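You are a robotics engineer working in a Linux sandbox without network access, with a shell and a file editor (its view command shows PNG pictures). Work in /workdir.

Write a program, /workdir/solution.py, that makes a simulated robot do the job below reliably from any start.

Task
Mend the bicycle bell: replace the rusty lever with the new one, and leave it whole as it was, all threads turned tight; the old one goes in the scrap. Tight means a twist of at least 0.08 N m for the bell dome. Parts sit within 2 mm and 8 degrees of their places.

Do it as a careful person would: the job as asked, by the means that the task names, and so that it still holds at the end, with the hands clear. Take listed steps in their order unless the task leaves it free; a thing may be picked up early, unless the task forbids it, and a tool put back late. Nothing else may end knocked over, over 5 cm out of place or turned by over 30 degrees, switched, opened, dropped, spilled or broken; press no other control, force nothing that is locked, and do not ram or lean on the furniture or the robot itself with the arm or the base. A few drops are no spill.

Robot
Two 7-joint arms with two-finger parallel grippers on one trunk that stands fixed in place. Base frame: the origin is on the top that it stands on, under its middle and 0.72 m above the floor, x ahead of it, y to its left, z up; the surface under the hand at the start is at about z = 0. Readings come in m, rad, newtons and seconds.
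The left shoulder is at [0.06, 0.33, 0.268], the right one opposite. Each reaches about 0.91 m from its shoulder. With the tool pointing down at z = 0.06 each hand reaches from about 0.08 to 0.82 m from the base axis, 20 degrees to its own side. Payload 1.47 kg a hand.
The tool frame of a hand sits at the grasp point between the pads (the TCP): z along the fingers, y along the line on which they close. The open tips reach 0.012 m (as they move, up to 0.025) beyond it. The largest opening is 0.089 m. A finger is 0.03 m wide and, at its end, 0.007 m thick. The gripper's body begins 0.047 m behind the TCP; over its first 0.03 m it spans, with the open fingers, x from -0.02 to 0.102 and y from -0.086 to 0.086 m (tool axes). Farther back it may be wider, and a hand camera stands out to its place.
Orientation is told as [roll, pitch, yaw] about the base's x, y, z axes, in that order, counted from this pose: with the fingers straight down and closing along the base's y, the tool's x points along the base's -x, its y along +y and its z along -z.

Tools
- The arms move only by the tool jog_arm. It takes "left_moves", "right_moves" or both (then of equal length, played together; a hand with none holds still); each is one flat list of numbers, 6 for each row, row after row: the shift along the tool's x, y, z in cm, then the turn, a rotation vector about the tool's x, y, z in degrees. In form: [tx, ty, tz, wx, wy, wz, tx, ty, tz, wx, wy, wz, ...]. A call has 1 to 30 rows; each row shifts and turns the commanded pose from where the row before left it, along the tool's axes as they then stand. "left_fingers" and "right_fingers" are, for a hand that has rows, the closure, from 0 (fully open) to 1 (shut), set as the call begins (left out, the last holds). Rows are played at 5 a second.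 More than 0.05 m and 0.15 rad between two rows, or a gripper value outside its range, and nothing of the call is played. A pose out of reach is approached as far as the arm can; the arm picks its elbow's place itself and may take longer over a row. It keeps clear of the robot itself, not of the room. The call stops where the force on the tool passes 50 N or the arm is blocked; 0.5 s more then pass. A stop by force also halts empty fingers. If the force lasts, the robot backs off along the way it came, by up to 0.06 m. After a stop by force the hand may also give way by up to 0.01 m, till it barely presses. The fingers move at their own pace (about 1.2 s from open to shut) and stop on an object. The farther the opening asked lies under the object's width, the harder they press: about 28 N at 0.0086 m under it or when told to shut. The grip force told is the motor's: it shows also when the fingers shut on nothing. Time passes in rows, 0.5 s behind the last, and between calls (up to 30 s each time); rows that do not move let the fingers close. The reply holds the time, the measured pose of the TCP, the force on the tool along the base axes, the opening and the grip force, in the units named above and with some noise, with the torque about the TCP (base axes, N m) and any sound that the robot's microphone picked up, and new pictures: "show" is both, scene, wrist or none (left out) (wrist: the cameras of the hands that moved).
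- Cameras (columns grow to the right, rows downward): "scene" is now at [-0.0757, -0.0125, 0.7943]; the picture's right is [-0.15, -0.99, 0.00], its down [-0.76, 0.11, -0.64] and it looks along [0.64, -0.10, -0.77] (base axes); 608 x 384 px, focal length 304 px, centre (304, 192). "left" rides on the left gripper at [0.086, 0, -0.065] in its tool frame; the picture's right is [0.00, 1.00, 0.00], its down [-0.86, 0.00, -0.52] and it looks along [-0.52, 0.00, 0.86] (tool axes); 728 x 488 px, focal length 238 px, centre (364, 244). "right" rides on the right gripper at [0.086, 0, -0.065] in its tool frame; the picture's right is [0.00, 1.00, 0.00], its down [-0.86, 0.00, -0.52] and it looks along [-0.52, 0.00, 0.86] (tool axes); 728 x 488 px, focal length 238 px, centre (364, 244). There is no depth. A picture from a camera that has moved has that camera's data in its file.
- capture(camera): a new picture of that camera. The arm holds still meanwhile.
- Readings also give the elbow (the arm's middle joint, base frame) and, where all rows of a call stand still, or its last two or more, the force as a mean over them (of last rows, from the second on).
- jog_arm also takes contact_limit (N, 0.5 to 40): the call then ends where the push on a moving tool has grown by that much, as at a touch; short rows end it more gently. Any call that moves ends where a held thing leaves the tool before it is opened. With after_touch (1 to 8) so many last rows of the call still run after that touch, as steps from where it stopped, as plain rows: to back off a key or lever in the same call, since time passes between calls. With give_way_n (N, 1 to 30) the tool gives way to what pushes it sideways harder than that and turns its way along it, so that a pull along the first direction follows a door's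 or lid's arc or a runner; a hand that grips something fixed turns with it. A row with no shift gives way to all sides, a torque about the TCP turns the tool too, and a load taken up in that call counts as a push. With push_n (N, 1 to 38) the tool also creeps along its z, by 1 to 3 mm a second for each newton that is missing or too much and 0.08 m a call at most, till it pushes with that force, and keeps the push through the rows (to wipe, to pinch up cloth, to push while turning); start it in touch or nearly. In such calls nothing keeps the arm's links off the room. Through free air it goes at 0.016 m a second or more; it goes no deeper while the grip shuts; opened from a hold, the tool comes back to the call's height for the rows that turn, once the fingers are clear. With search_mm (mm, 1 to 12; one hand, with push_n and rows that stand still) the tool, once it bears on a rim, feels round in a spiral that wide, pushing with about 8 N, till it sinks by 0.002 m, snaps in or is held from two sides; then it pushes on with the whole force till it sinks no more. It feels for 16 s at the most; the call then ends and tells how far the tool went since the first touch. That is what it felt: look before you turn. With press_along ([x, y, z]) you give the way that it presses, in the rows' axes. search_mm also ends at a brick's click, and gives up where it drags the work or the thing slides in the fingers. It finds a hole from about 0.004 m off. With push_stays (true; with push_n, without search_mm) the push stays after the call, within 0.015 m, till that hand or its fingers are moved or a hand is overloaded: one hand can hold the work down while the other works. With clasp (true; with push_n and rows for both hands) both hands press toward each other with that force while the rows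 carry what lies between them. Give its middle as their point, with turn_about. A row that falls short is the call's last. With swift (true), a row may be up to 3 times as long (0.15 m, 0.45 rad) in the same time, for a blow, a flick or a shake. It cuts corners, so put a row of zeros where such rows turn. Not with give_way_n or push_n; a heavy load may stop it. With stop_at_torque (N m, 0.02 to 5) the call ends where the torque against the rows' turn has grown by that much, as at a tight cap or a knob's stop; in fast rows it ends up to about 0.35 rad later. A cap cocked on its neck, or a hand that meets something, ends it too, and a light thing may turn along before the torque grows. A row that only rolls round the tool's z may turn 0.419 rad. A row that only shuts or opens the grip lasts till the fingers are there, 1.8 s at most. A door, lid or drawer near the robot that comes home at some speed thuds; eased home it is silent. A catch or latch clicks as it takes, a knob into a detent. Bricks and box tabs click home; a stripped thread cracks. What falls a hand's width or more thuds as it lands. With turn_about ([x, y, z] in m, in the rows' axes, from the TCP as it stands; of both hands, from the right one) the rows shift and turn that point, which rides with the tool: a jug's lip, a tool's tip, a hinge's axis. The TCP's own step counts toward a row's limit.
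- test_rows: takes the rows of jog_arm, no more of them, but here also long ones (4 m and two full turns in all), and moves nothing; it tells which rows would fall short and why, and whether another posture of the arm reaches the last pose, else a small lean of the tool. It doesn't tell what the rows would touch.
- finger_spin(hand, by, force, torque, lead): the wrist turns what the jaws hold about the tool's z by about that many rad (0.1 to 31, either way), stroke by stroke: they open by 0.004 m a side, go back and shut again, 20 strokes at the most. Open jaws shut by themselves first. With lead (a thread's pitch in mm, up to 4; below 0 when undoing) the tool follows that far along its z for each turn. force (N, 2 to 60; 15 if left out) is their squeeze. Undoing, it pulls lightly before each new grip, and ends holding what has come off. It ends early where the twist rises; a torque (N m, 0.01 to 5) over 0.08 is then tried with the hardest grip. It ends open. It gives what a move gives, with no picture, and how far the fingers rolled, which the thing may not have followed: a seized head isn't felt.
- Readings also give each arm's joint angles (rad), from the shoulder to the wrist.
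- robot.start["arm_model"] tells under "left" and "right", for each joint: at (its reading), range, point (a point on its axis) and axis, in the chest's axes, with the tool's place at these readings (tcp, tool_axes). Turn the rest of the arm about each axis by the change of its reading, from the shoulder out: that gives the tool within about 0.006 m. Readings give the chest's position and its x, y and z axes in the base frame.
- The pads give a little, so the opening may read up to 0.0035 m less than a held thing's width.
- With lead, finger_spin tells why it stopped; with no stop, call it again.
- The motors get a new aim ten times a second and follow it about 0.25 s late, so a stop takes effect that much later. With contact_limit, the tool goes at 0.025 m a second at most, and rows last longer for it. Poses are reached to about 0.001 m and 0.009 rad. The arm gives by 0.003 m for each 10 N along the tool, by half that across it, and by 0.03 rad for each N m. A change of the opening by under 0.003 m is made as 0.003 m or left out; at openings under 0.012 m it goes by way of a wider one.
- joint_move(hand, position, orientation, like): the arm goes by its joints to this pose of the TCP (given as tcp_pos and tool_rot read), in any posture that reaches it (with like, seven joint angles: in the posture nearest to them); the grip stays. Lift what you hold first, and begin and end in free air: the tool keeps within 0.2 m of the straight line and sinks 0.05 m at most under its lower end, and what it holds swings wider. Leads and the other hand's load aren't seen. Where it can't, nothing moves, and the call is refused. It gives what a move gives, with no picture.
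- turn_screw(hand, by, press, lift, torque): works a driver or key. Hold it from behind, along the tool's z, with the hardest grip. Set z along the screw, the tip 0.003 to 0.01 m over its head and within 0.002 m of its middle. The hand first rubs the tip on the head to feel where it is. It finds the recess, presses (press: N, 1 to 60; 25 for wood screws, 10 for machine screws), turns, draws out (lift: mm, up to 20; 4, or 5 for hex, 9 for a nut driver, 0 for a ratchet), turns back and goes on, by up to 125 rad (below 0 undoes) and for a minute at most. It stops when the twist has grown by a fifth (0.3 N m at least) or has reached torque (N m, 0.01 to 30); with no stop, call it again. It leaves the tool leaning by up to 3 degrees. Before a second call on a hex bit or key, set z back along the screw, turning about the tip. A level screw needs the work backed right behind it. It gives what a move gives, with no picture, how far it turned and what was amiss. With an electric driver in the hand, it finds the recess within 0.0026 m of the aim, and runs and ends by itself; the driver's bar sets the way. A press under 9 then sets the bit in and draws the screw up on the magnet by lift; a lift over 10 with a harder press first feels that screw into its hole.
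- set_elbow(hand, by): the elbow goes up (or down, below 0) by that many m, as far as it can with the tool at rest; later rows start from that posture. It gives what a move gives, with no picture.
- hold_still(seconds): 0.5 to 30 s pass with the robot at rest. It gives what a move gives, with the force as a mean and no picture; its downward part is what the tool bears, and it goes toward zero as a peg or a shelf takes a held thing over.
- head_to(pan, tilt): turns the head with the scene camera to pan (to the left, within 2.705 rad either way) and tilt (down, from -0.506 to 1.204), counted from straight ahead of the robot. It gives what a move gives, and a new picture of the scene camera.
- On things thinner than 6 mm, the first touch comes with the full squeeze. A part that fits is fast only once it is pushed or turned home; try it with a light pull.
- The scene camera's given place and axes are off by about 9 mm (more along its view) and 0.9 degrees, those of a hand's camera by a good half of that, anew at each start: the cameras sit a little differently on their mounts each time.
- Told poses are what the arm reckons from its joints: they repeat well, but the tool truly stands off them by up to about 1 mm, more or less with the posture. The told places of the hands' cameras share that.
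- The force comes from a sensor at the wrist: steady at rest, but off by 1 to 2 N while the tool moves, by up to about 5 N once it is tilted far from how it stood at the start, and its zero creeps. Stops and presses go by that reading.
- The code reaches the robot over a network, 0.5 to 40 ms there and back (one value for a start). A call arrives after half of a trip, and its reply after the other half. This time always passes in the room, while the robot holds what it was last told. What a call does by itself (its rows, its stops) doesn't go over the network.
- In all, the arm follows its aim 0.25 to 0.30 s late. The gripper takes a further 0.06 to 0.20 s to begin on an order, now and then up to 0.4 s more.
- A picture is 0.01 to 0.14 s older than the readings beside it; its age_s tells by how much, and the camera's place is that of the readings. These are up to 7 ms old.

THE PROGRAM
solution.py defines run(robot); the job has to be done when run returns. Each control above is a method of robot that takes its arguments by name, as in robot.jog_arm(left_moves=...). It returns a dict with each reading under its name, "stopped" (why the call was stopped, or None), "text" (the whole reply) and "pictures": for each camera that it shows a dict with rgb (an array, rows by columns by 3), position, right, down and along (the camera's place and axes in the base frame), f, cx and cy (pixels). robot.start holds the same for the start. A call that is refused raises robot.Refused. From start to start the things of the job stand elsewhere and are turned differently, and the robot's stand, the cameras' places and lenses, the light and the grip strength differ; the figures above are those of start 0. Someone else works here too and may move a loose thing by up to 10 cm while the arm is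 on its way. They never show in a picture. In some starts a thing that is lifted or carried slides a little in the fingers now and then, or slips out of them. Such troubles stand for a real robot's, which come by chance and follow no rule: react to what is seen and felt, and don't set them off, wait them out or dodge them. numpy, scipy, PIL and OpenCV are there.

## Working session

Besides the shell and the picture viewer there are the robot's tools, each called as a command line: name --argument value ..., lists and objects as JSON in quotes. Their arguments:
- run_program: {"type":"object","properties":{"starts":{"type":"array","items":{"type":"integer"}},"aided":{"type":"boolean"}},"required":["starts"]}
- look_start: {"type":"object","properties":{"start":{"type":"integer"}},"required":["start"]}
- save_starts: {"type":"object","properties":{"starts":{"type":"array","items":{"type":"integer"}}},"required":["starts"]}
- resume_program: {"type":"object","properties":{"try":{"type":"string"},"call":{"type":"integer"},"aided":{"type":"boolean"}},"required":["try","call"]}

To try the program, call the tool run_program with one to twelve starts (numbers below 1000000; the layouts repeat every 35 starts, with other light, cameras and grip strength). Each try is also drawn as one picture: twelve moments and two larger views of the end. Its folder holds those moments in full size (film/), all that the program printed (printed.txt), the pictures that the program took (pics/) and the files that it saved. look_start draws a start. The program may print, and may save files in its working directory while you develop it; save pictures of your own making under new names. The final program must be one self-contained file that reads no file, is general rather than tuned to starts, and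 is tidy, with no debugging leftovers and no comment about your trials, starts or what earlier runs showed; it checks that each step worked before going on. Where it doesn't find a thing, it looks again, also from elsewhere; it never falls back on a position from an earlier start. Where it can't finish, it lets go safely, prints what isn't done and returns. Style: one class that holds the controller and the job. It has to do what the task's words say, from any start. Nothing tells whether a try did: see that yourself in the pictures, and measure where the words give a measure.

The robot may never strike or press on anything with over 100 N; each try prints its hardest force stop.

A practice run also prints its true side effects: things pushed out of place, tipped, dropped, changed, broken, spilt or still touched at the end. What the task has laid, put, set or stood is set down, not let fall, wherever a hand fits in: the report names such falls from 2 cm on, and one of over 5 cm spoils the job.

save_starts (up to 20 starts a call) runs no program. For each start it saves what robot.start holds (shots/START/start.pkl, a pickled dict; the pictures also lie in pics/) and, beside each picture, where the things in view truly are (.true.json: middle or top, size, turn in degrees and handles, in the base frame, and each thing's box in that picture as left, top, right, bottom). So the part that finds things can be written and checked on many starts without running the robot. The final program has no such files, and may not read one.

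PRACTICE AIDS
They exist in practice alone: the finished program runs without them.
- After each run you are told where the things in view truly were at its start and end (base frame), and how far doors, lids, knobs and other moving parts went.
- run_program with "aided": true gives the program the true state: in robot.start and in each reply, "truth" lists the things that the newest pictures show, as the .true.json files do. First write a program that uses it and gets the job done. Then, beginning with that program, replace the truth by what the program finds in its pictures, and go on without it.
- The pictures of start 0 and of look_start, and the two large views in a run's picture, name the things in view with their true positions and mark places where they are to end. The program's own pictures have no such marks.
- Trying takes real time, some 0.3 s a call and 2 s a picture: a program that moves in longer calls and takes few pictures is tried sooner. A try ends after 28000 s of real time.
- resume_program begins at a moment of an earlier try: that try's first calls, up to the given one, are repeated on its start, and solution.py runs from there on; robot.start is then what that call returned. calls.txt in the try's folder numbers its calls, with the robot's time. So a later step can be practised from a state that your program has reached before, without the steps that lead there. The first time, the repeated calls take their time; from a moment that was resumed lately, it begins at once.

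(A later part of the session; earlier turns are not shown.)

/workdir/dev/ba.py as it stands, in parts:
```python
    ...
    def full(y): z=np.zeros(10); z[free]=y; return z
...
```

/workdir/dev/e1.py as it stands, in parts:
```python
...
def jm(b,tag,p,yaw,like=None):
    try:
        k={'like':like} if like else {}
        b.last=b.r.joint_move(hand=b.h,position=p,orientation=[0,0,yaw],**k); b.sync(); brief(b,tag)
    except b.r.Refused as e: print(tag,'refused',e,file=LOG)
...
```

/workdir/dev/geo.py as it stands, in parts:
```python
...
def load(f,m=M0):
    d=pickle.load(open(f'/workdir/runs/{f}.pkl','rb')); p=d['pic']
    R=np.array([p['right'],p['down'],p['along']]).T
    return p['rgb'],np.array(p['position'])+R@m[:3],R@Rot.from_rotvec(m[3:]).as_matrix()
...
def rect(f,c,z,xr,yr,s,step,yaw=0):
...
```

```bash
cd /workdir/runs/013*; pwd; cut -c1-600 log.txt
```

```text
/workdir/runs/013_start9
left away [0.2995, 0.3001, 0.3595] [-0.  0.  0.] [ 0.45 -0.82 -0.19  2.31 -0.14  1.64 -2.83] [-0.0972, 0.4161, 0.506] [] None
over [0.3, -0.2999, 0.3295] [ 0. -0.  0.] [-0.84 -1.04  0.52  2.38  0.45  1.72  2.66] [-0.0729, -0.1409, 0.4559] [] None
jm [0.2803, -0.2997, 0.2492] [ 0. -0. 90.] [ 0.1  -0.94  0.02  2.7   0.02  1.38  1.68] [-0.1439, -0.3499, 0.4838] [] None
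down [0.2797, -0.3011, 0.1406] [ 0.  0. 90.] [ 0.09 -0.86  0.04  2.97  0.04  1.03  1.67] [-0.126, -0.345, 0.5] [] None
yaw40 [0.2799, -0.3006, 0.1403] [-0.  0. 40.] [-0.09 -0.87  0.24  2.97  0.21  1.04  2.41] [-0.13, -0.301, 0.495] [] None
yaw20 [0.2802, -0.3006, 0.1411] [-0.  0. 20.] [-0.16 -0.89  0.33  2.96  0.29  1.06  2.7 ] [-0.131, -0.2809, 0.491] [] None
yaw100 [0.28, -0.3007, 0.1405] [  0.   0. 100.] [ 0.12 -0.86  0.01  2.98  0.01  1.02  1.52] [-0.1261, -0.352, 0.4999] [] None
yaw159 [0.2798, -0.3009, 0.1414] [ -0.  -0. 159.] [ 0.35 -0.88 -0.24  2.97 -0.21  1.04  0.67] [-0.117, -0.4079, 0.494] [] None
yaw210 [0.2798, -0.3006, 0.1406] [  -0.   -0. -150.] [ 0.54 -0.92 -0.44  2.96 -0.39  1.09 -0.08] [-0.104, -0.4539, 0.4829] [] None
yaw260 [0.2798, -0.3004, 0.1406] [   0.    0. -100.] [ 0.71 -1.   -0.61  2.95 -0.56  1.16 -0.8 ] [-0.089, -0.499, 0.4622] [] None
yaw310 [0.2801, -0.3006, 0.1406] [  0.  -0. -50.] [ 0.88 -1.11 -0.76  2.93 -0.7   1.27 -1.54] [-0.0681, -0.5421, 0.432] [] None
yaw340 [0.2802, -0.3007, 0.1404] [  0.   0. -20.] [ 0.98 -1.19 -0.84  2.91 -0.78  1.35 -1.99] [-0.0522, -0.5661, 0.41] [] None
yaw250 [0.2795, -0.3007, 0.1404] [  -0.   -0. -110.] [ 0.67 -0.97 -0.57  2.95 -0.51  1.14 -0.66] [-0.093, -0.4872, 0.4689] [] None
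yaw159 [0.2795, -0.3003, 0.1406] [  0.  -0. 159.] [ 0.35 -0.87 -0.23  2.97 -0.2   1.04  0.67] [-0.115, -0.4058, 0.4959] [] None
lev hi [0.2365, -0.2835, 0.1405] [  0.   0. 159.] [ 0.38 -1.12 -0.13  3.07 -0.14  1.19  0.74] [-0.1611, -0.4269, 0.4418] [] None
lev [0.236, -0.2842, 0.1058] [  0.  -0. 159.] [ 0.38 -1.06 -0.17  3.15 -0.18  1.05  0.74] [-0.1499, -0.4229, 0.457] [] None
t {'stopped': None, 'text': 'every row is in reach', 'every row is in reach': ''}
t2 {'stopped': None, 'text': 'right hand would fall short: row 1 (row 1: joint 2, 4 at its end (1 is at the shoulder); short by 0.076 m and 0.0 rad; no clear posture reaches the last pose from here)'}
park hi [0.2692, -0.13, 0.1396] [  0.   0. 159.] [ 0.64 -0.51  0.13  2.78  0.08  0.87  1.07] [-0.0226, -0.383, 0.549] [] None
park [0.2695, -0.1311, 0.0305] [  0.  -0. 159.] [ 0.6  -0.13  0.18  2.89  0.06  0.39  1.09] [0.0652, -0.316, 0.5649] [] None
back [0.2799, -0.3001, 0.1412] [ -0.  -0. 159.] [ 0.34 -0.87 -0.23  2.97 -0.2   1.04  0.66] [-0.1168, -0.405, 0.4949] [] None
tray [0.2887, -0.5607, 0.1412] [  0.   0. 159.] [ 0.08 -0.55 -0.86  2.65 -0.52  0.94 -0.01] [-0.0611, -0.3789, 0.536] [] None
away [0.1488, -0.7002, 0.3512] [  0.   0. 159.] [-0.06 -0.67 -0.9   1.99 -0.51  1.6  -0.48] [-0.098, -0.3619, 0.5179] [] None
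ljm [0.2499, -0.1003, 0.2997] [ -0.  -0. 110.] [ 1.09 -0.03  0.07  1.87 -0.    1.31 -0.06] [0.0769, 0.29, 0.5619] [] None
l bell [0.2792, -0.3003, 0.1416] [ -0.  -0. 110.] [ 1.23  0.78  0.02  1.15 -0.02  1.21  0.02] [0.142, 0.1001, 0.438] [] None
l mid [0.2007, -0.2793, 0.1414] [ 0.  0. 72.] [ 1.22  0.61  0.17  1.45 -0.11  1.09 -0.48] [0.1249, 0.129, 0.4779] [] None
l lever hi [0.1748, -0.2936, 0.1415] [-0.  0. 72.] [ 1.26  0.65  0.18  1.4  -0.12  1.11 -0.43] [0.118, 0.12, 0.4711] [' arm can: row 2 (row 2: the arm would meet the other arm; short by 0.013 m and 0.0 rad)'] None
l lever [0.1747, -0.2937, 0.1345] [-0.  0. 72.] [ 1.26  0.65  0.18  1.4  -0.12  1.09 -0.43] [0.118, 0.1189, 0.469] [" arm can: row 1 (row 1: the arm would meet the robot's body; short by 0.023 m and 0.0 rad)"] None
l lever [0.174, -0.2941, 0.1313] [-0.  0. 72.] [ 1.26  0.66  0.18  1.4  -0.12  1.09 -0.43] [0.1181, 0.117, 0.4681] [' arm can: row 1 (row 1: the arm would meet the other arm; short by 0.026 m and 0.0 rad)'] None
```

```bash
cd /workdir
cat > /tmp/a.py <<'E'
import sys; sys.path.insert(0,'/workdir/dev')
from geo import *
L=[rect('003_start0/lev4',(.392,-.171),6,(-35,35),(-22,22),10,5,1),rect('009_start0/ts0',(.469,-.28),17,(-25,25),(-10,10),10,5),rect('009_start0/tg0',(.411,-.28),8,(-12,12),(-12,12),10,5)]
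A=np.zeros((1150,1450,3),'uint8'); A[:440,:700]=L[0]; A[:200,720:1220]=L[1]; A[200:440,720:960]=L[2]
A[450:,:700]=rect('009_start0/e0',(.55,-.07),66,(-35,35),(-50,20),10,5); A[450:,720:1420]=rect('009_start0/g3',(.55,-.07),72,(-35,35),(-55,15),10,5)
cv2.imwrite('/workdir/view/a.png',A)
E
python3 /tmp/a.py && echo ok
```

```text
ok
```

View /workdir/view/a.png

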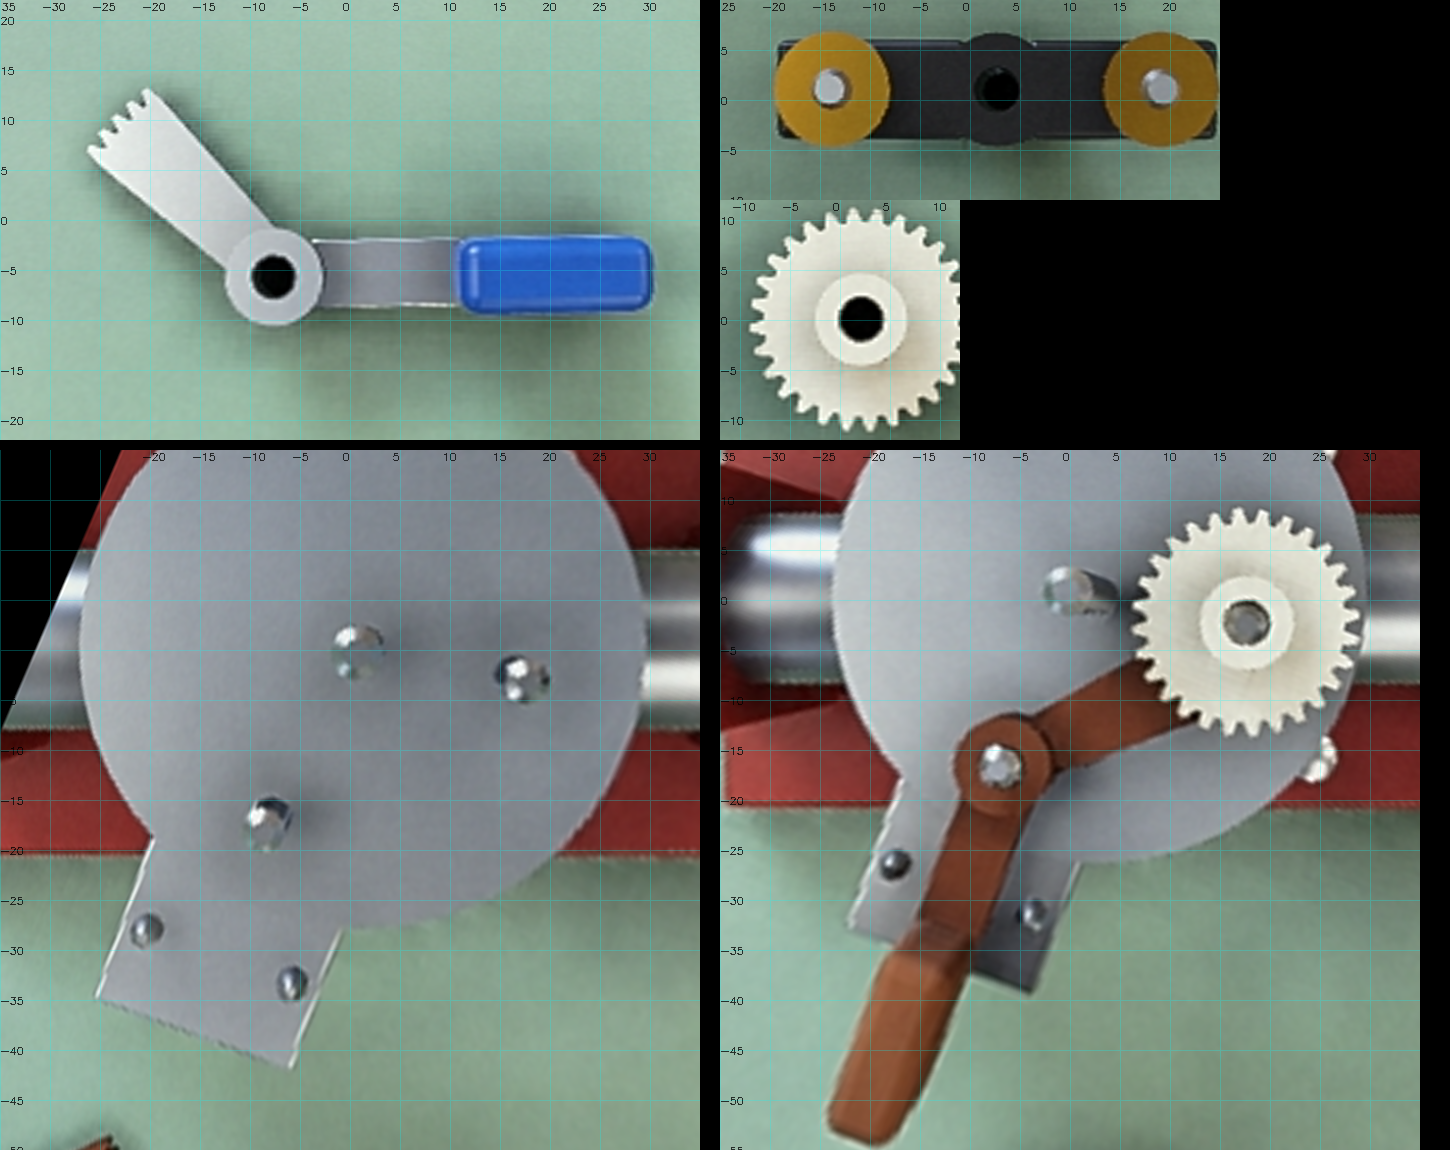

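```bash
cd /workdir; cat > dev/core.py <<'E'
import cv2
import numpy as np
from scipy.spatial import ConvexHull
from scipy.spatial.transform import Rotation

MM = 0.001
DEG = np.pi / 180


# ---------------------------------------------------------------- poses (4 x 4 matrices)

def pose(position=(0, 0, 0), rotation=None):
    matrix = np.eye(4)
    matrix[:3, 3] = position
    if rotation is not None:
        matrix[:3, :3] = rotation
    return matrix


def shift(x=0.0, y=0.0, z=0.0):
    return pose((x, y, z))


def turn(x=0.0, y=0.0, z=0.0):
    return pose(rotation=Rotation.from_rotvec([x, y, z]).as_matrix())


def inverse(matrix):
    return np.linalg.inv(matrix)


def apply(matrix, points):
    return np.asarray(points) @ matrix[:3, :3].T + matrix[:3, 3]


def yaw_of(matrix):
    return np.arctan2(matrix[1, 0], matrix[0, 0])


def wrap(angle, period=2 * np.pi):
    return (angle + period / 2) % period - period / 2


def rotation_between(a, b):
    """The rotation vector, in the axes of pose a, that turns it into pose b."""
    return Rotation.from_matrix(a[:3, :3].T @ b[:3, :3]).as_rotvec()


# ---------------------------------------------------------------- shapes of the things

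class Solid:
    """A convex piece of one colour. Its corners are given in mm and kept in m."""

    def __init__(self, colour, corners, turned=0.0):
        self.colour = colour
        self.corners = apply(turn(z=turned), np.array(corners, float) * MM)
        self.planes = np.unique(ConvexHull(self.corners).equations.round(7), axis=0)

    def entry(self, origin, rays):
        """How far along each ray the solid begins; infinite where the ray misses it."""
        height = self.planes[:, :3] @ origin + self.planes[:, 3]
        slope = rays @ self.planes[:, :3].T
        reach = -height / np.where(np.abs(slope) < 1e-12, 1e-12, slope)
        near = np.where(slope < 0, reach, 0).max(1)
        far = np.where(slope >= 0, reach, np.inf).min(1)
        return np.where(near < far, near, np.inf)

    def distance(self, points):
        """A lower bound of each point's distance from the solid; below 0 inside it."""
        return (points @ self.planes[:, :3].T + self.planes[:, 3]).max(1)


def box(xs, ys, zs):
    return [(x, y, z) for x in xs for y in ys for z in zs]


def lathe(profile, x=0.0, y=0.0, sides=36):
    """Corners of a body of revolution about an upright axis, from (radius, height) pairs."""
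    angles = np.arange(sides) * 2 * np.pi / sides
    return [(x + r * np.cos(a), y + r * np.sin(a), z) for r, z in profile for a in angles]


def disc(radius, bottom, top, x=0.0, y=0.0):
    return lathe([(radius, bottom), (radius, top)], x, y, 36 if radius > 8 else 20)


def rod(radius, start, end, height):
    """Corners of a level cylinder along x."""
    return [(z, y, x + height) for x, y, z in disc(radius, start, end)]


COLOURS = {
    "table": (155, 190, 160), "red": (160, 45, 45), "gold": (170, 125, 20), "blue": (35, 85, 190),
    "rust": (140, 72, 45), "ochre": (190, 140, 35), "yellow": (210, 170, 35), "cream": (215, 212, 195),
    "paper": (215, 212, 205), "steel": (150, 152, 160), "black": (35, 35, 38),
}
PALETTE = list(COLOURS)
RGB = np.array(list(COLOURS.values()), float)


# ---------------------------------------------------------------- pictures

class View:
    """A picture with its camera. The mount is the pose of the true camera in the told one."""

    def __init__(self, picture, mount=None):
        self.rgb = np.asarray(picture["rgb"], np.float32)
        axes = np.array([picture["right"], picture["down"], picture["along"]], float).T
        self.told = pose(picture["position"], Rotation.from_matrix(axes).as_matrix())
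        self.camera = self.told if mount is None else self.told @ mount
        self.focal = picture["f"]
        self.centre = np.array([picture["cx"], picture["cy"]]) - 0.5
        self.size = np.array(self.rgb.shape[1::-1])
        self.covers = []

    def project(self, points, camera=None):
        local = apply(inverse(self.camera if camera is None else camera), points)
        return local[..., :2] / np.maximum(local[..., 2:], 1e-3) * self.focal + self.centre

    def rays(self, pixels):
        flat = (np.asarray(pixels, float) - self.centre) / self.focal
        rays = np.concatenate([flat, np.ones_like(flat[..., :1])], -1) @ self.camera[:3, :3].T
        return rays / np.linalg.norm(rays, axis=-1, keepdims=True)

    def inside(self, pixels, border=2):
        return ((pixels >= border) & (pixels < self.size - 1 - border)).all(-1)

    def sample(self, pixels, image=None):
        grid = np.ascontiguousarray(pixels, np.float32)
        return cv2.remap(self.rgb if image is None else image, grid, None, cv2.INTER_LINEAR,
                         borderMode=cv2.BORDER_REPLICATE)

    def cast(self, pixels, bodies):
        """The distance and colour of the first solid that each pixel shows."""
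        rays = self.rays(pixels)
        depth, colour = np.full(len(rays), np.inf), np.zeros(len(rays), int)
        for solids, place in bodies:
            origin, local = apply(inverse(place), self.camera[:3, 3]), rays @ place[:3, :3]
            for solid in solids:
                entry = solid.entry(origin, local)
                colour[entry < depth] = PALETTE.index(solid.colour)
                depth = np.minimum(depth, entry)
        return depth, colour

    def outline(self, solids, place, others=(), spacing=2.0):
        """The visible colour edges of a body: points in its frame, normals, and both colours."""
        points, normals, inner = [], [], []
        for solid in solids:
            pixels = self.project(apply(place, solid.corners))
            ring = cv2.convexHull(pixels.astype(np.float32), returnPoints=False)[:, 0]
            ring = np.append(ring, ring[0])
            sides = np.diff(pixels[ring], axis=0)
            run = np.append(0, np.cumsum(np.linalg.norm(sides, axis=1)))
            stops = np.arange(spacing / 2, run[-1], max(spacing, run[-1] / 300))
            side = sides[np.searchsorted(run, stops, "right") - 1]
            points.append(np.stack([np.interp(stops, run, c) for c in solid.corners[ring].T], 1))
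            normals.append(side[:, ::-1] * [1, -1] / np.linalg.norm(side, axis=1, keepdims=True))
            inner.append(np.full(len(stops), PALETTE.index(solid.colour)))
        points, normals, inner = (np.concatenate(a) for a in (points, normals, inner))
        world = apply(place, points)
        pixels = self.project(world)
        bodies = [(solids, place), *others, *self.covers]
        depth, _ = self.cast(pixels, bodies)
        _, outer = self.cast(pixels + 1.5 * normals, bodies)
        _, within = self.cast(pixels - 1.5 * normals, bodies)
        keep = depth > np.linalg.norm(world - self.camera[:3, 3], axis=1) - 1.5 * MM
        keep &= (outer != inner) & (within == inner) & self.inside(pixels)
        for side in (-3, 3):
            keep &= np.isinf(self.cast(pixels + side * normals, self.covers)[0])
        return points[keep], normals[keep], inner[keep], outer[keep]

    def edge_strength(self, pixels, normals, inner, outer, offsets):
        """How much the picture changes from the inner to the outer colour, along each normal."""
        spots = pixels[:, None] + offsets[:, None] * normals[:, None]
        across, along = 0.75 * normals[:, None], 0.6 * normals[:, None, ::-1] * [1, -1]
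        step = sum(self.sample(spots + across + side) - self.sample(spots - across + side)
                   for side in (along, -along)) / 2
        expected = RGB[outer] - RGB[inner]
        lighter = expected.mean(1, keepdims=True)
        tint = expected - lighter
        vivid = np.linalg.norm(tint, axis=1, keepdims=True)
        tinted = np.einsum("nkc,nc->nk", step, tint / np.maximum(vivid, 20))
        light = step.mean(2)
        light = np.where(np.abs(lighter) > 70, light * np.sign(lighter), np.abs(light))
        return tinted + light * np.where(vivid > 60, 0.25, 0.8)

    def match(self, solids, place, others, reach):
        """Pairs a body's edges with those of the picture: points, normals, pixels and weights."""
        points, normals, inner, outer = self.outline(solids, place, others)
        if not len(points):
            return points, normals, normals, np.zeros(0)
        pixels = self.project(apply(place, points))
        offsets = np.arange(-reach, reach + 0.1, 0.5)
        strength = self.edge_strength(pixels, normals, inner, outer, offsets)
        found = (strength * np.exp(-0.5 * (offsets / reach) ** 2)).argmax(1)
        best = np.clip(found, 1, len(offsets) - 2)
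        before, peak, after = (strength[np.arange(len(best)), best + k] for k in (-1, 0, 1))
        fraction = np.clip((after - before) / np.maximum(2 * (2 * peak - before - after), 1e-3), -1, 1)
        weight = np.clip((peak - 4) / 25, 0, 1) * (found == best)
        return points, normals, pixels + (offsets[best] + 0.5 * fraction)[:, None] * normals, weight


def fit(views, solids, placed, spread, others=(), mounted=None, reaches=(5, 3, 2, 2)):
    """Finds the numbers for which the body at placed(numbers) lies on the edges of the pictures.

    spread tells how far each number may be from 0; mounted(numbers), if given, is the camera's
    mount. Returns the numbers and the share of the outline that was found where it belongs.
    """
    numbers, spread, share = np.zeros(len(spread)), np.array(spread), 0.0

    def misses(values, matches):
        place = placed(values)
        cameras = [view.told @ mounted(values) if mounted else view.camera for view in views]
        return np.concatenate([((view.project(apply(place, points), camera) - pixels) * normals).sum(1)
                               for view, camera, (points, normals, pixels, _) in zip(views, cameras, matches)])

    for reach in reaches:
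        if mounted:
            for view in views:
                view.camera = view.told @ mounted(numbers)
        matches = [view.match(solids, placed(numbers), others, reach) for view in views]
        trust = np.concatenate([match[3] for match in matches])
        if len(trust) < 12:
            return numbers, 0.0
        for _ in range(4):
            miss = misses(numbers, matches)
            slopes = np.stack([(misses(numbers + 0.01 * step, matches) - miss) / 0.01
                               for step in np.diag(spread)], 1)
            weighted = slopes.T * trust / (1 + (miss / (0.3 * reach)) ** 2)
            numbers = numbers - spread * np.linalg.solve(weighted @ slopes + np.eye(len(spread)),
                                                         weighted @ miss + numbers / spread)
        share = np.mean((trust > 0.15) & (np.abs(misses(numbers, matches)) < 1.0))
    return numbers, share
E
cat > dev/dims.py <<'E'
import sys; sys.path.insert(0,'/workdir/dev')
from core import *
import pickle
D=dict(px0=-68,px1=68,pw=34,pz=6,b0=-57,b1=-43,b2=48,b3=62,bw=15,bz=60,barz=45,barr=11,barx=-72,gr=14,g0=66,g1=140,dr=28,dz0=64,dz=66,tw=10.3,tl=38.5,ta=-111,
 R=29,dome0=71.3,s1=11,r2=27.5,s2=16.5,r3=22,s3=21.5,r4=12,s4=24.8,s5=25.7,
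 lp=19,gx=15.3,gy=-3,hub=4.8,hubz=6,hole=2.2,aw=3,az=3,p0=17,p1=35,pwid=3.5,ph=14,sa=140,sl=20,sw0=2.5,sw1=4.3,
 sbar=22,sbw=5,sz0=12.5,sz1=15.5,boss=5.5,bossz=16,wx=16.5,wr=5.5,wz0=15.5,wz1=17,pin=4.5,
 G=10.4,gz0=4,gz1=8,gh=4.5,ghz=12,la=-111)
def stand(d):
    return [Solid('red',box((d['px0'],d['px1']),(-d['pw'],d['pw']),(0,d['pz']))),
      Solid('red',box((d['b0'],d['b1']),(-d['bw'],d['bw']),(3,d['bz']))),Solid('red',box((d['b2'],d['b3']),(-d['bw'],d['bw']),(3,d['bz']))),
      Solid('steel',rod(d['barr'],d['barx'],70,d['barz'])),Solid('black',rod(d['gr'],d['g0'],d['g1'],d['barz'])),
      Solid('steel',disc(d['dr'],d['dz0'],d['dz'])),Solid('steel',box((20,d['tl']),(-d['tw'],d['tw']),(d['dz0'],d['dz'])),d['ta']*DEG)]
def dome(d): return [Solid('gold',lathe([(d['R'],0),(d['R'],d['s1']),(d['r2'],d['s2']),(d['r3'],d['s3']),(d['r4'],d['s4']),(2,d['s5'])]))]
def lever(d,a,b,hole=True):
    return [Solid(a,disc(d['hub'],0,d['hubz'])),Solid(a,box((0,d['p0']+2),(-d['aw'],d['aw']),(0,d['az']))),
      Solid(a,box((0,),(-d['sw0'],d['sw0']),(0,d['az']))+box((d['sl'],),(-d['sw1'],d['sw1']),(0,d['az'])),d['sa']*DEG),
      Solid(b,box((d['p0'],d['p1']),(-d['pwid'],d['pwid']),(0,d['ph']))),Solid('black' if hole else 'steel',disc(d['hole'],d['hubz'],d['hubz']+.05))]
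def striker(d):
    return [Solid('black',box((-d['sbar'],d['sbar']),(-d['sbw'],d['sbw']),(d['sz0'],d['sz1']))),Solid('black',disc(d['boss'],d['sz0'],d['bossz'])),Solid('black',disc(d['pin'],0,d['sz0']))]+[Solid('ochre',disc(d['wr'],d['wz0'],d['wz1'],s*d['wx'])) for s in(-1,1)]
def gear(d,hole=True): return [Solid('cream',disc(d['G'],d['gz0'],d['gz1'])),Solid('cream',disc(d['gh'],0,d['ghz'])),Solid('black' if hole else 'steel',disc(d['hole'],d['ghz'],d['ghz']+.05))]
def fingers(w):
    h=w/2/MM; t=np.interp(w,[0,.02,.04,.058,.07,.089],[25,25.7,24.6,21.9,19.1,12.6])
    return [Solid('black',box((-17,17),(s*(h-1),s*(h+13)),(t-60,t+1))) for s in(-1,1)]+[Solid('black',box((-22,22),(s*(h+3),s*(h+45)),(t-110,t-40))) for s in(-1,1)]
def loadv(f,h='right'):
    k=pickle.load(open(f'/workdir/runs/{f}.pkl','rb')); v=View(k['pic']); l=k['last']
    v.tool=pose(l[h+'_tcp_pos'],Rotation.from_euler('xyz',l[h+'_tool_rot']).as_matrix()@np.diag([-1.,1,-1]))
    v.covers=[(fingers(l[h+'_grip_width']),v.tool)]; v.name=f; return v
def draw(v,bodies,s=3,box_=None,pad=12):
    im=cv2.resize(v.rgb[...,::-1].astype('uint8'),None,fx=s,fy=s,interpolation=cv2.INTER_CUBIC); A=[]
    for i,(so,T) in enumerate(bodies):
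        p,n,a,b=v.outline(so,T,bodies[:i]+bodies[i+1:]); uv=(v.project(apply(T,p))+.5)*s-.5; A.append(uv)
        for x,y in uv: cv2.circle(im,(int(round(x)),int(round(y))),1 if s>2 else 0,(255,0,255),-1)
    if box_ is None:
        A=np.concatenate(A); c=(A.min(0)+A.max(0))/2; box_=np.r_[A.min(0)-pad,A.max(0)+pad]
    x0,y0,x1,y1=np.maximum(np.array(box_),0).astype(int); return im[y0:y1,x0:x1]
def tile(L,cols,w,h,out):
    o=[]
    for i in L:
        k=min(w/i.shape[1],h/i.shape[0]); i=cv2.resize(i,None,fx=k,fy=k,interpolation=cv2.INTER_AREA)[:h,:w]; o.append(cv2.copyMakeBorder(i,0,h-i.shape[0],0,w-i.shape[1],0))
    while len(o)%cols: o.append(o[0]*0)
    cv2.imwrite(out,np.vstack([np.hstack(o[k:k+cols]) for k in range(0,len(o),cols)]))
if __name__=='__main__':
    D.update(mx=4.06,my=2.35,mz=-1.61,rx=.458,ry=.089,rz=.382,X=550,Y=-70,A=0,LX=384.6,LY=-176.7,LA=1,SX=470,SY=-280,SA=0,GX=411,GY=-280,DX=549,DY=-200)
    groups={'dome':['003_start0/bell0','003_start0/bell1','003_start0/lev0','006_start0/pre','005_start0/side0','005_start0/side1','007_start0/pre'],
      'in':[f'008_start0/in{i}' for i in range(6)],'g':[f'009_start0/g{i}' for i in range(5)],'e':[f'009_start0/e{i}' for i in range(5)],
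      'lev':['003_start0/lev1','003_start0/lev2','003_start0/lev3','003_start0/lev4','005_start0/lside0','005_start0/lside1'],
      'ts':[f'009_start0/ts{i}' for i in range(3)],'tg':[f'009_start0/tg{i}' for i in range(3)]}
    V={g:[loadv(f) for f in fs] for g,fs in groups.items()}
    def mount(d): return shift(d['mx']*MM,d['my']*MM,d['mz']*MM)@turn(d['rx']*DEG,d['ry']*DEG,d['rz']*DEG)
    def at(x,y,z,a=0): return shift(x*MM,y*MM,z*MM)@turn(z=a*DEG)
    def scenes(d):
        B=at(d['X'],d['Y'],0,d['A']); S=(stand(d),B); L=(lever(d,'rust','rust',False),B@turn(z=d['ta']*DEG)@at(d['lp'],0,d['dz'],d['la']-d['ta']))
        G=(gear(d,False),B@at(d['gx'],d['gy'],d['dz'])); K=(striker(d),B@at(0,0,d['dz']))
        return {'dome':[S,L,(dome(d),B@at(0,0,d['dome0']))],'in':[S,L,G,K],'g':[S,L,G],'e':[S],'lev':[(lever(d,'steel','blue'),at(d['LX'],d['LY'],0,d['LA']))],'ts':[(striker(d),at(d['SX'],d['SY'],0,d['SA']))],'tg':[(gear(d),at(d['GX'],d['GY'],0))]}
    keys=[k for k in D if k not in('dz','dome0','r2','r3','r4','ph')]; D0=dict(D)
    for it,reach in enumerate((8,6,4,3,2,2,2)):
        sc=scenes(D); M=[]
        for g,vs in V.items():
            for v in vs:
                v.camera=v.told@mount(D)
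                for i,(so,T) in enumerate(sc[g]):
                    p,n,px,w=v.match(so,T,sc[g][:i]+sc[g][i+1:],reach)
                    if not len(p): continue
                    # express each sample as an affine mix of near corners so that dimensions can move it
                    C=np.concatenate([s.corners for s in so]); own=np.concatenate([[k]*len(s.corners) for k,s in enumerate(so)])
                    dist=np.stack([np.abs(s.distance(p)) for s in so],1).argmin(1); W=np.zeros((len(p),len(C)))
                    for k,s in enumerate(so):
                        m=dist==k
                        if not m.any(): continue
                        uv=v.project(apply(T,s.corners)); ring=cv2.convexHull(uv.astype('f'),returnPoints=False)[:,0]; a=s.corners[ring]; b=np.roll(a,-1,0)
                        t=np.clip(((p[m,None]-a)*(b-a)).sum(2)/((b-a)**2).sum(1),0,1); e=np.linalg.norm(a+t[...,None]*(b-a)-p[m,None],axis=2); j=e.argmin(1); t=t[np.arange(len(j)),j]
                        o=np.flatnonzero(own==k)[0]; r=np.flatnonzero(m); W[r,o+ring[j]]+=1-t; W[r,o+np.roll(ring,-1)[j]]+=t; w[r[e.min(1)>1e-5]]=0
                    M.append((g,v,i,W,n,px,w))
        def res(d):
            sc=scenes(d); m=mount(d); C={(g,i):apply(T,np.concatenate([s.corners for s in so])) for g in sc for i,(so,T) in enumerate(sc[g])}
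            return np.concatenate([((v.project(W@C[g,i],v.told@m)-px)*n).sum(1) for g,v,i,W,n,px,w in M])
        w=np.concatenate([m[-1] for m in M]); r=res(D); J=np.stack([(res({**D,k:D[k]+.01})-r)/.01 for k in keys],1); x=np.zeros(len(keys)); x0=np.array([D[k]-D0[k] for k in keys])
        for _ in range(8):
            e=r+J@x; A=J.T*w/(1+(e/(.3*reach))**2); x-=np.linalg.solve(A@J+np.eye(len(x))*1,A@e+(x+x0)*1)
        for k,u in zip(keys,x): D[k]+=u
        print(reach,len(r),np.median(np.abs(r+J@x)[w>.3]))
    print({k:round(float(v),2) for k,v in D.items()}); pickle.dump(D,open('/workdir/dev/dims.pkl','wb'))
    sc=scenes(D); L=[]
    for g,i in [('dome',1),('dome',5),('in',2),('g',3),('lev',2),('lev',4),('ts',1),('ts',2),('tg',1)]:
        v=V[g][i]; v.camera=v.told@mount(D); L.append(draw(v,sc[g],4))
    tile(L,3,600,400,'/workdir/view/a.png')
E
time python3 dev/dims.py
```

```text
8 19539 0.7066943665380007
6 19717 0.6816864233888468
4 19846 0.6173873091800843
3 19597 0.5693517663437953
2 19610 0.5013439059733056
2 19613 0.5017838077877395
2 19608 0.49682039367267905
{'px0': -67.51, 'px1': 67.98, 'pw': 33.8, 'pz': 5.8, 'b0': -63.22, 'b1': -48.76, 'b2': 48.72, 'b3': 63.86, 'bw': 16.64, 'bz': 53.78, 'barz': 38.69, 'barr': 11.1, 'barx': -81.64, 'gr': 14.94, 'g0': 64.06, 'g1': 150.4, 'dr': 27.91, 'dz0': 67.04, 'dz': 66.0, 'tw': 9.93, 'tl': 41.73, 'ta': -115.1, 'R': 28.94, 'dome0': 71.3, 's1': 9.94, 'r2': 27.5, 's2': 13.85, 'r3': 22.0, 's3': 20.49, 'r4': 12.0, 's4': 24.82, 's5': 25.2, 'lp': 19.23, 'gx': 15.2, 'gy': -3.07, 'hub': 5.12, 'hubz': 5.8, 'hole': 2.16, 'aw': 3.46, 'az': 2.37, 'p0': 18.48, 'p1': 35.37, 'pwid': 3.17, 'ph': 14.0, 'sa': 138.01, 'sl': 21.59, 'sw0': 2.87, 'sw1': 4.57, 'sbar': 21.8, 'sbw': 4.97, 'sz0': 13.75, 'sz1': 16.57, 'boss': 5.65, 'bossz':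 17.39, 'wx': 16.09, 'wr': 5.59, 'wz0': 16.85, 'wz1': 18.41, 'pin': 4.86, 'G': 10.78, 'gz0': 5.9, 'gz1': 8.39, 'gh': 4.45, 'ghz': 11.85, 'la': -111.69, 'mx': 3.5, 'my': 2.48, 'mz': -0.7, 'rx': 0.55, 'ry': 0.3, 'rz': 0.26, 'X': 551.3, 'Y': -69.6, 'A': 0.11, 'LX': 384.07, 'LY': -176.96, 'LA': 0.49, 'SX': 471.2, 'SY': -279.4, 'SA': 0.12, 'GX': 412.72, 'GY': -280.29, 'DX': 549.0, 'DY': -200.0}
real	0m16.342s
user	0m18.396s
sys	0m0.551s
```

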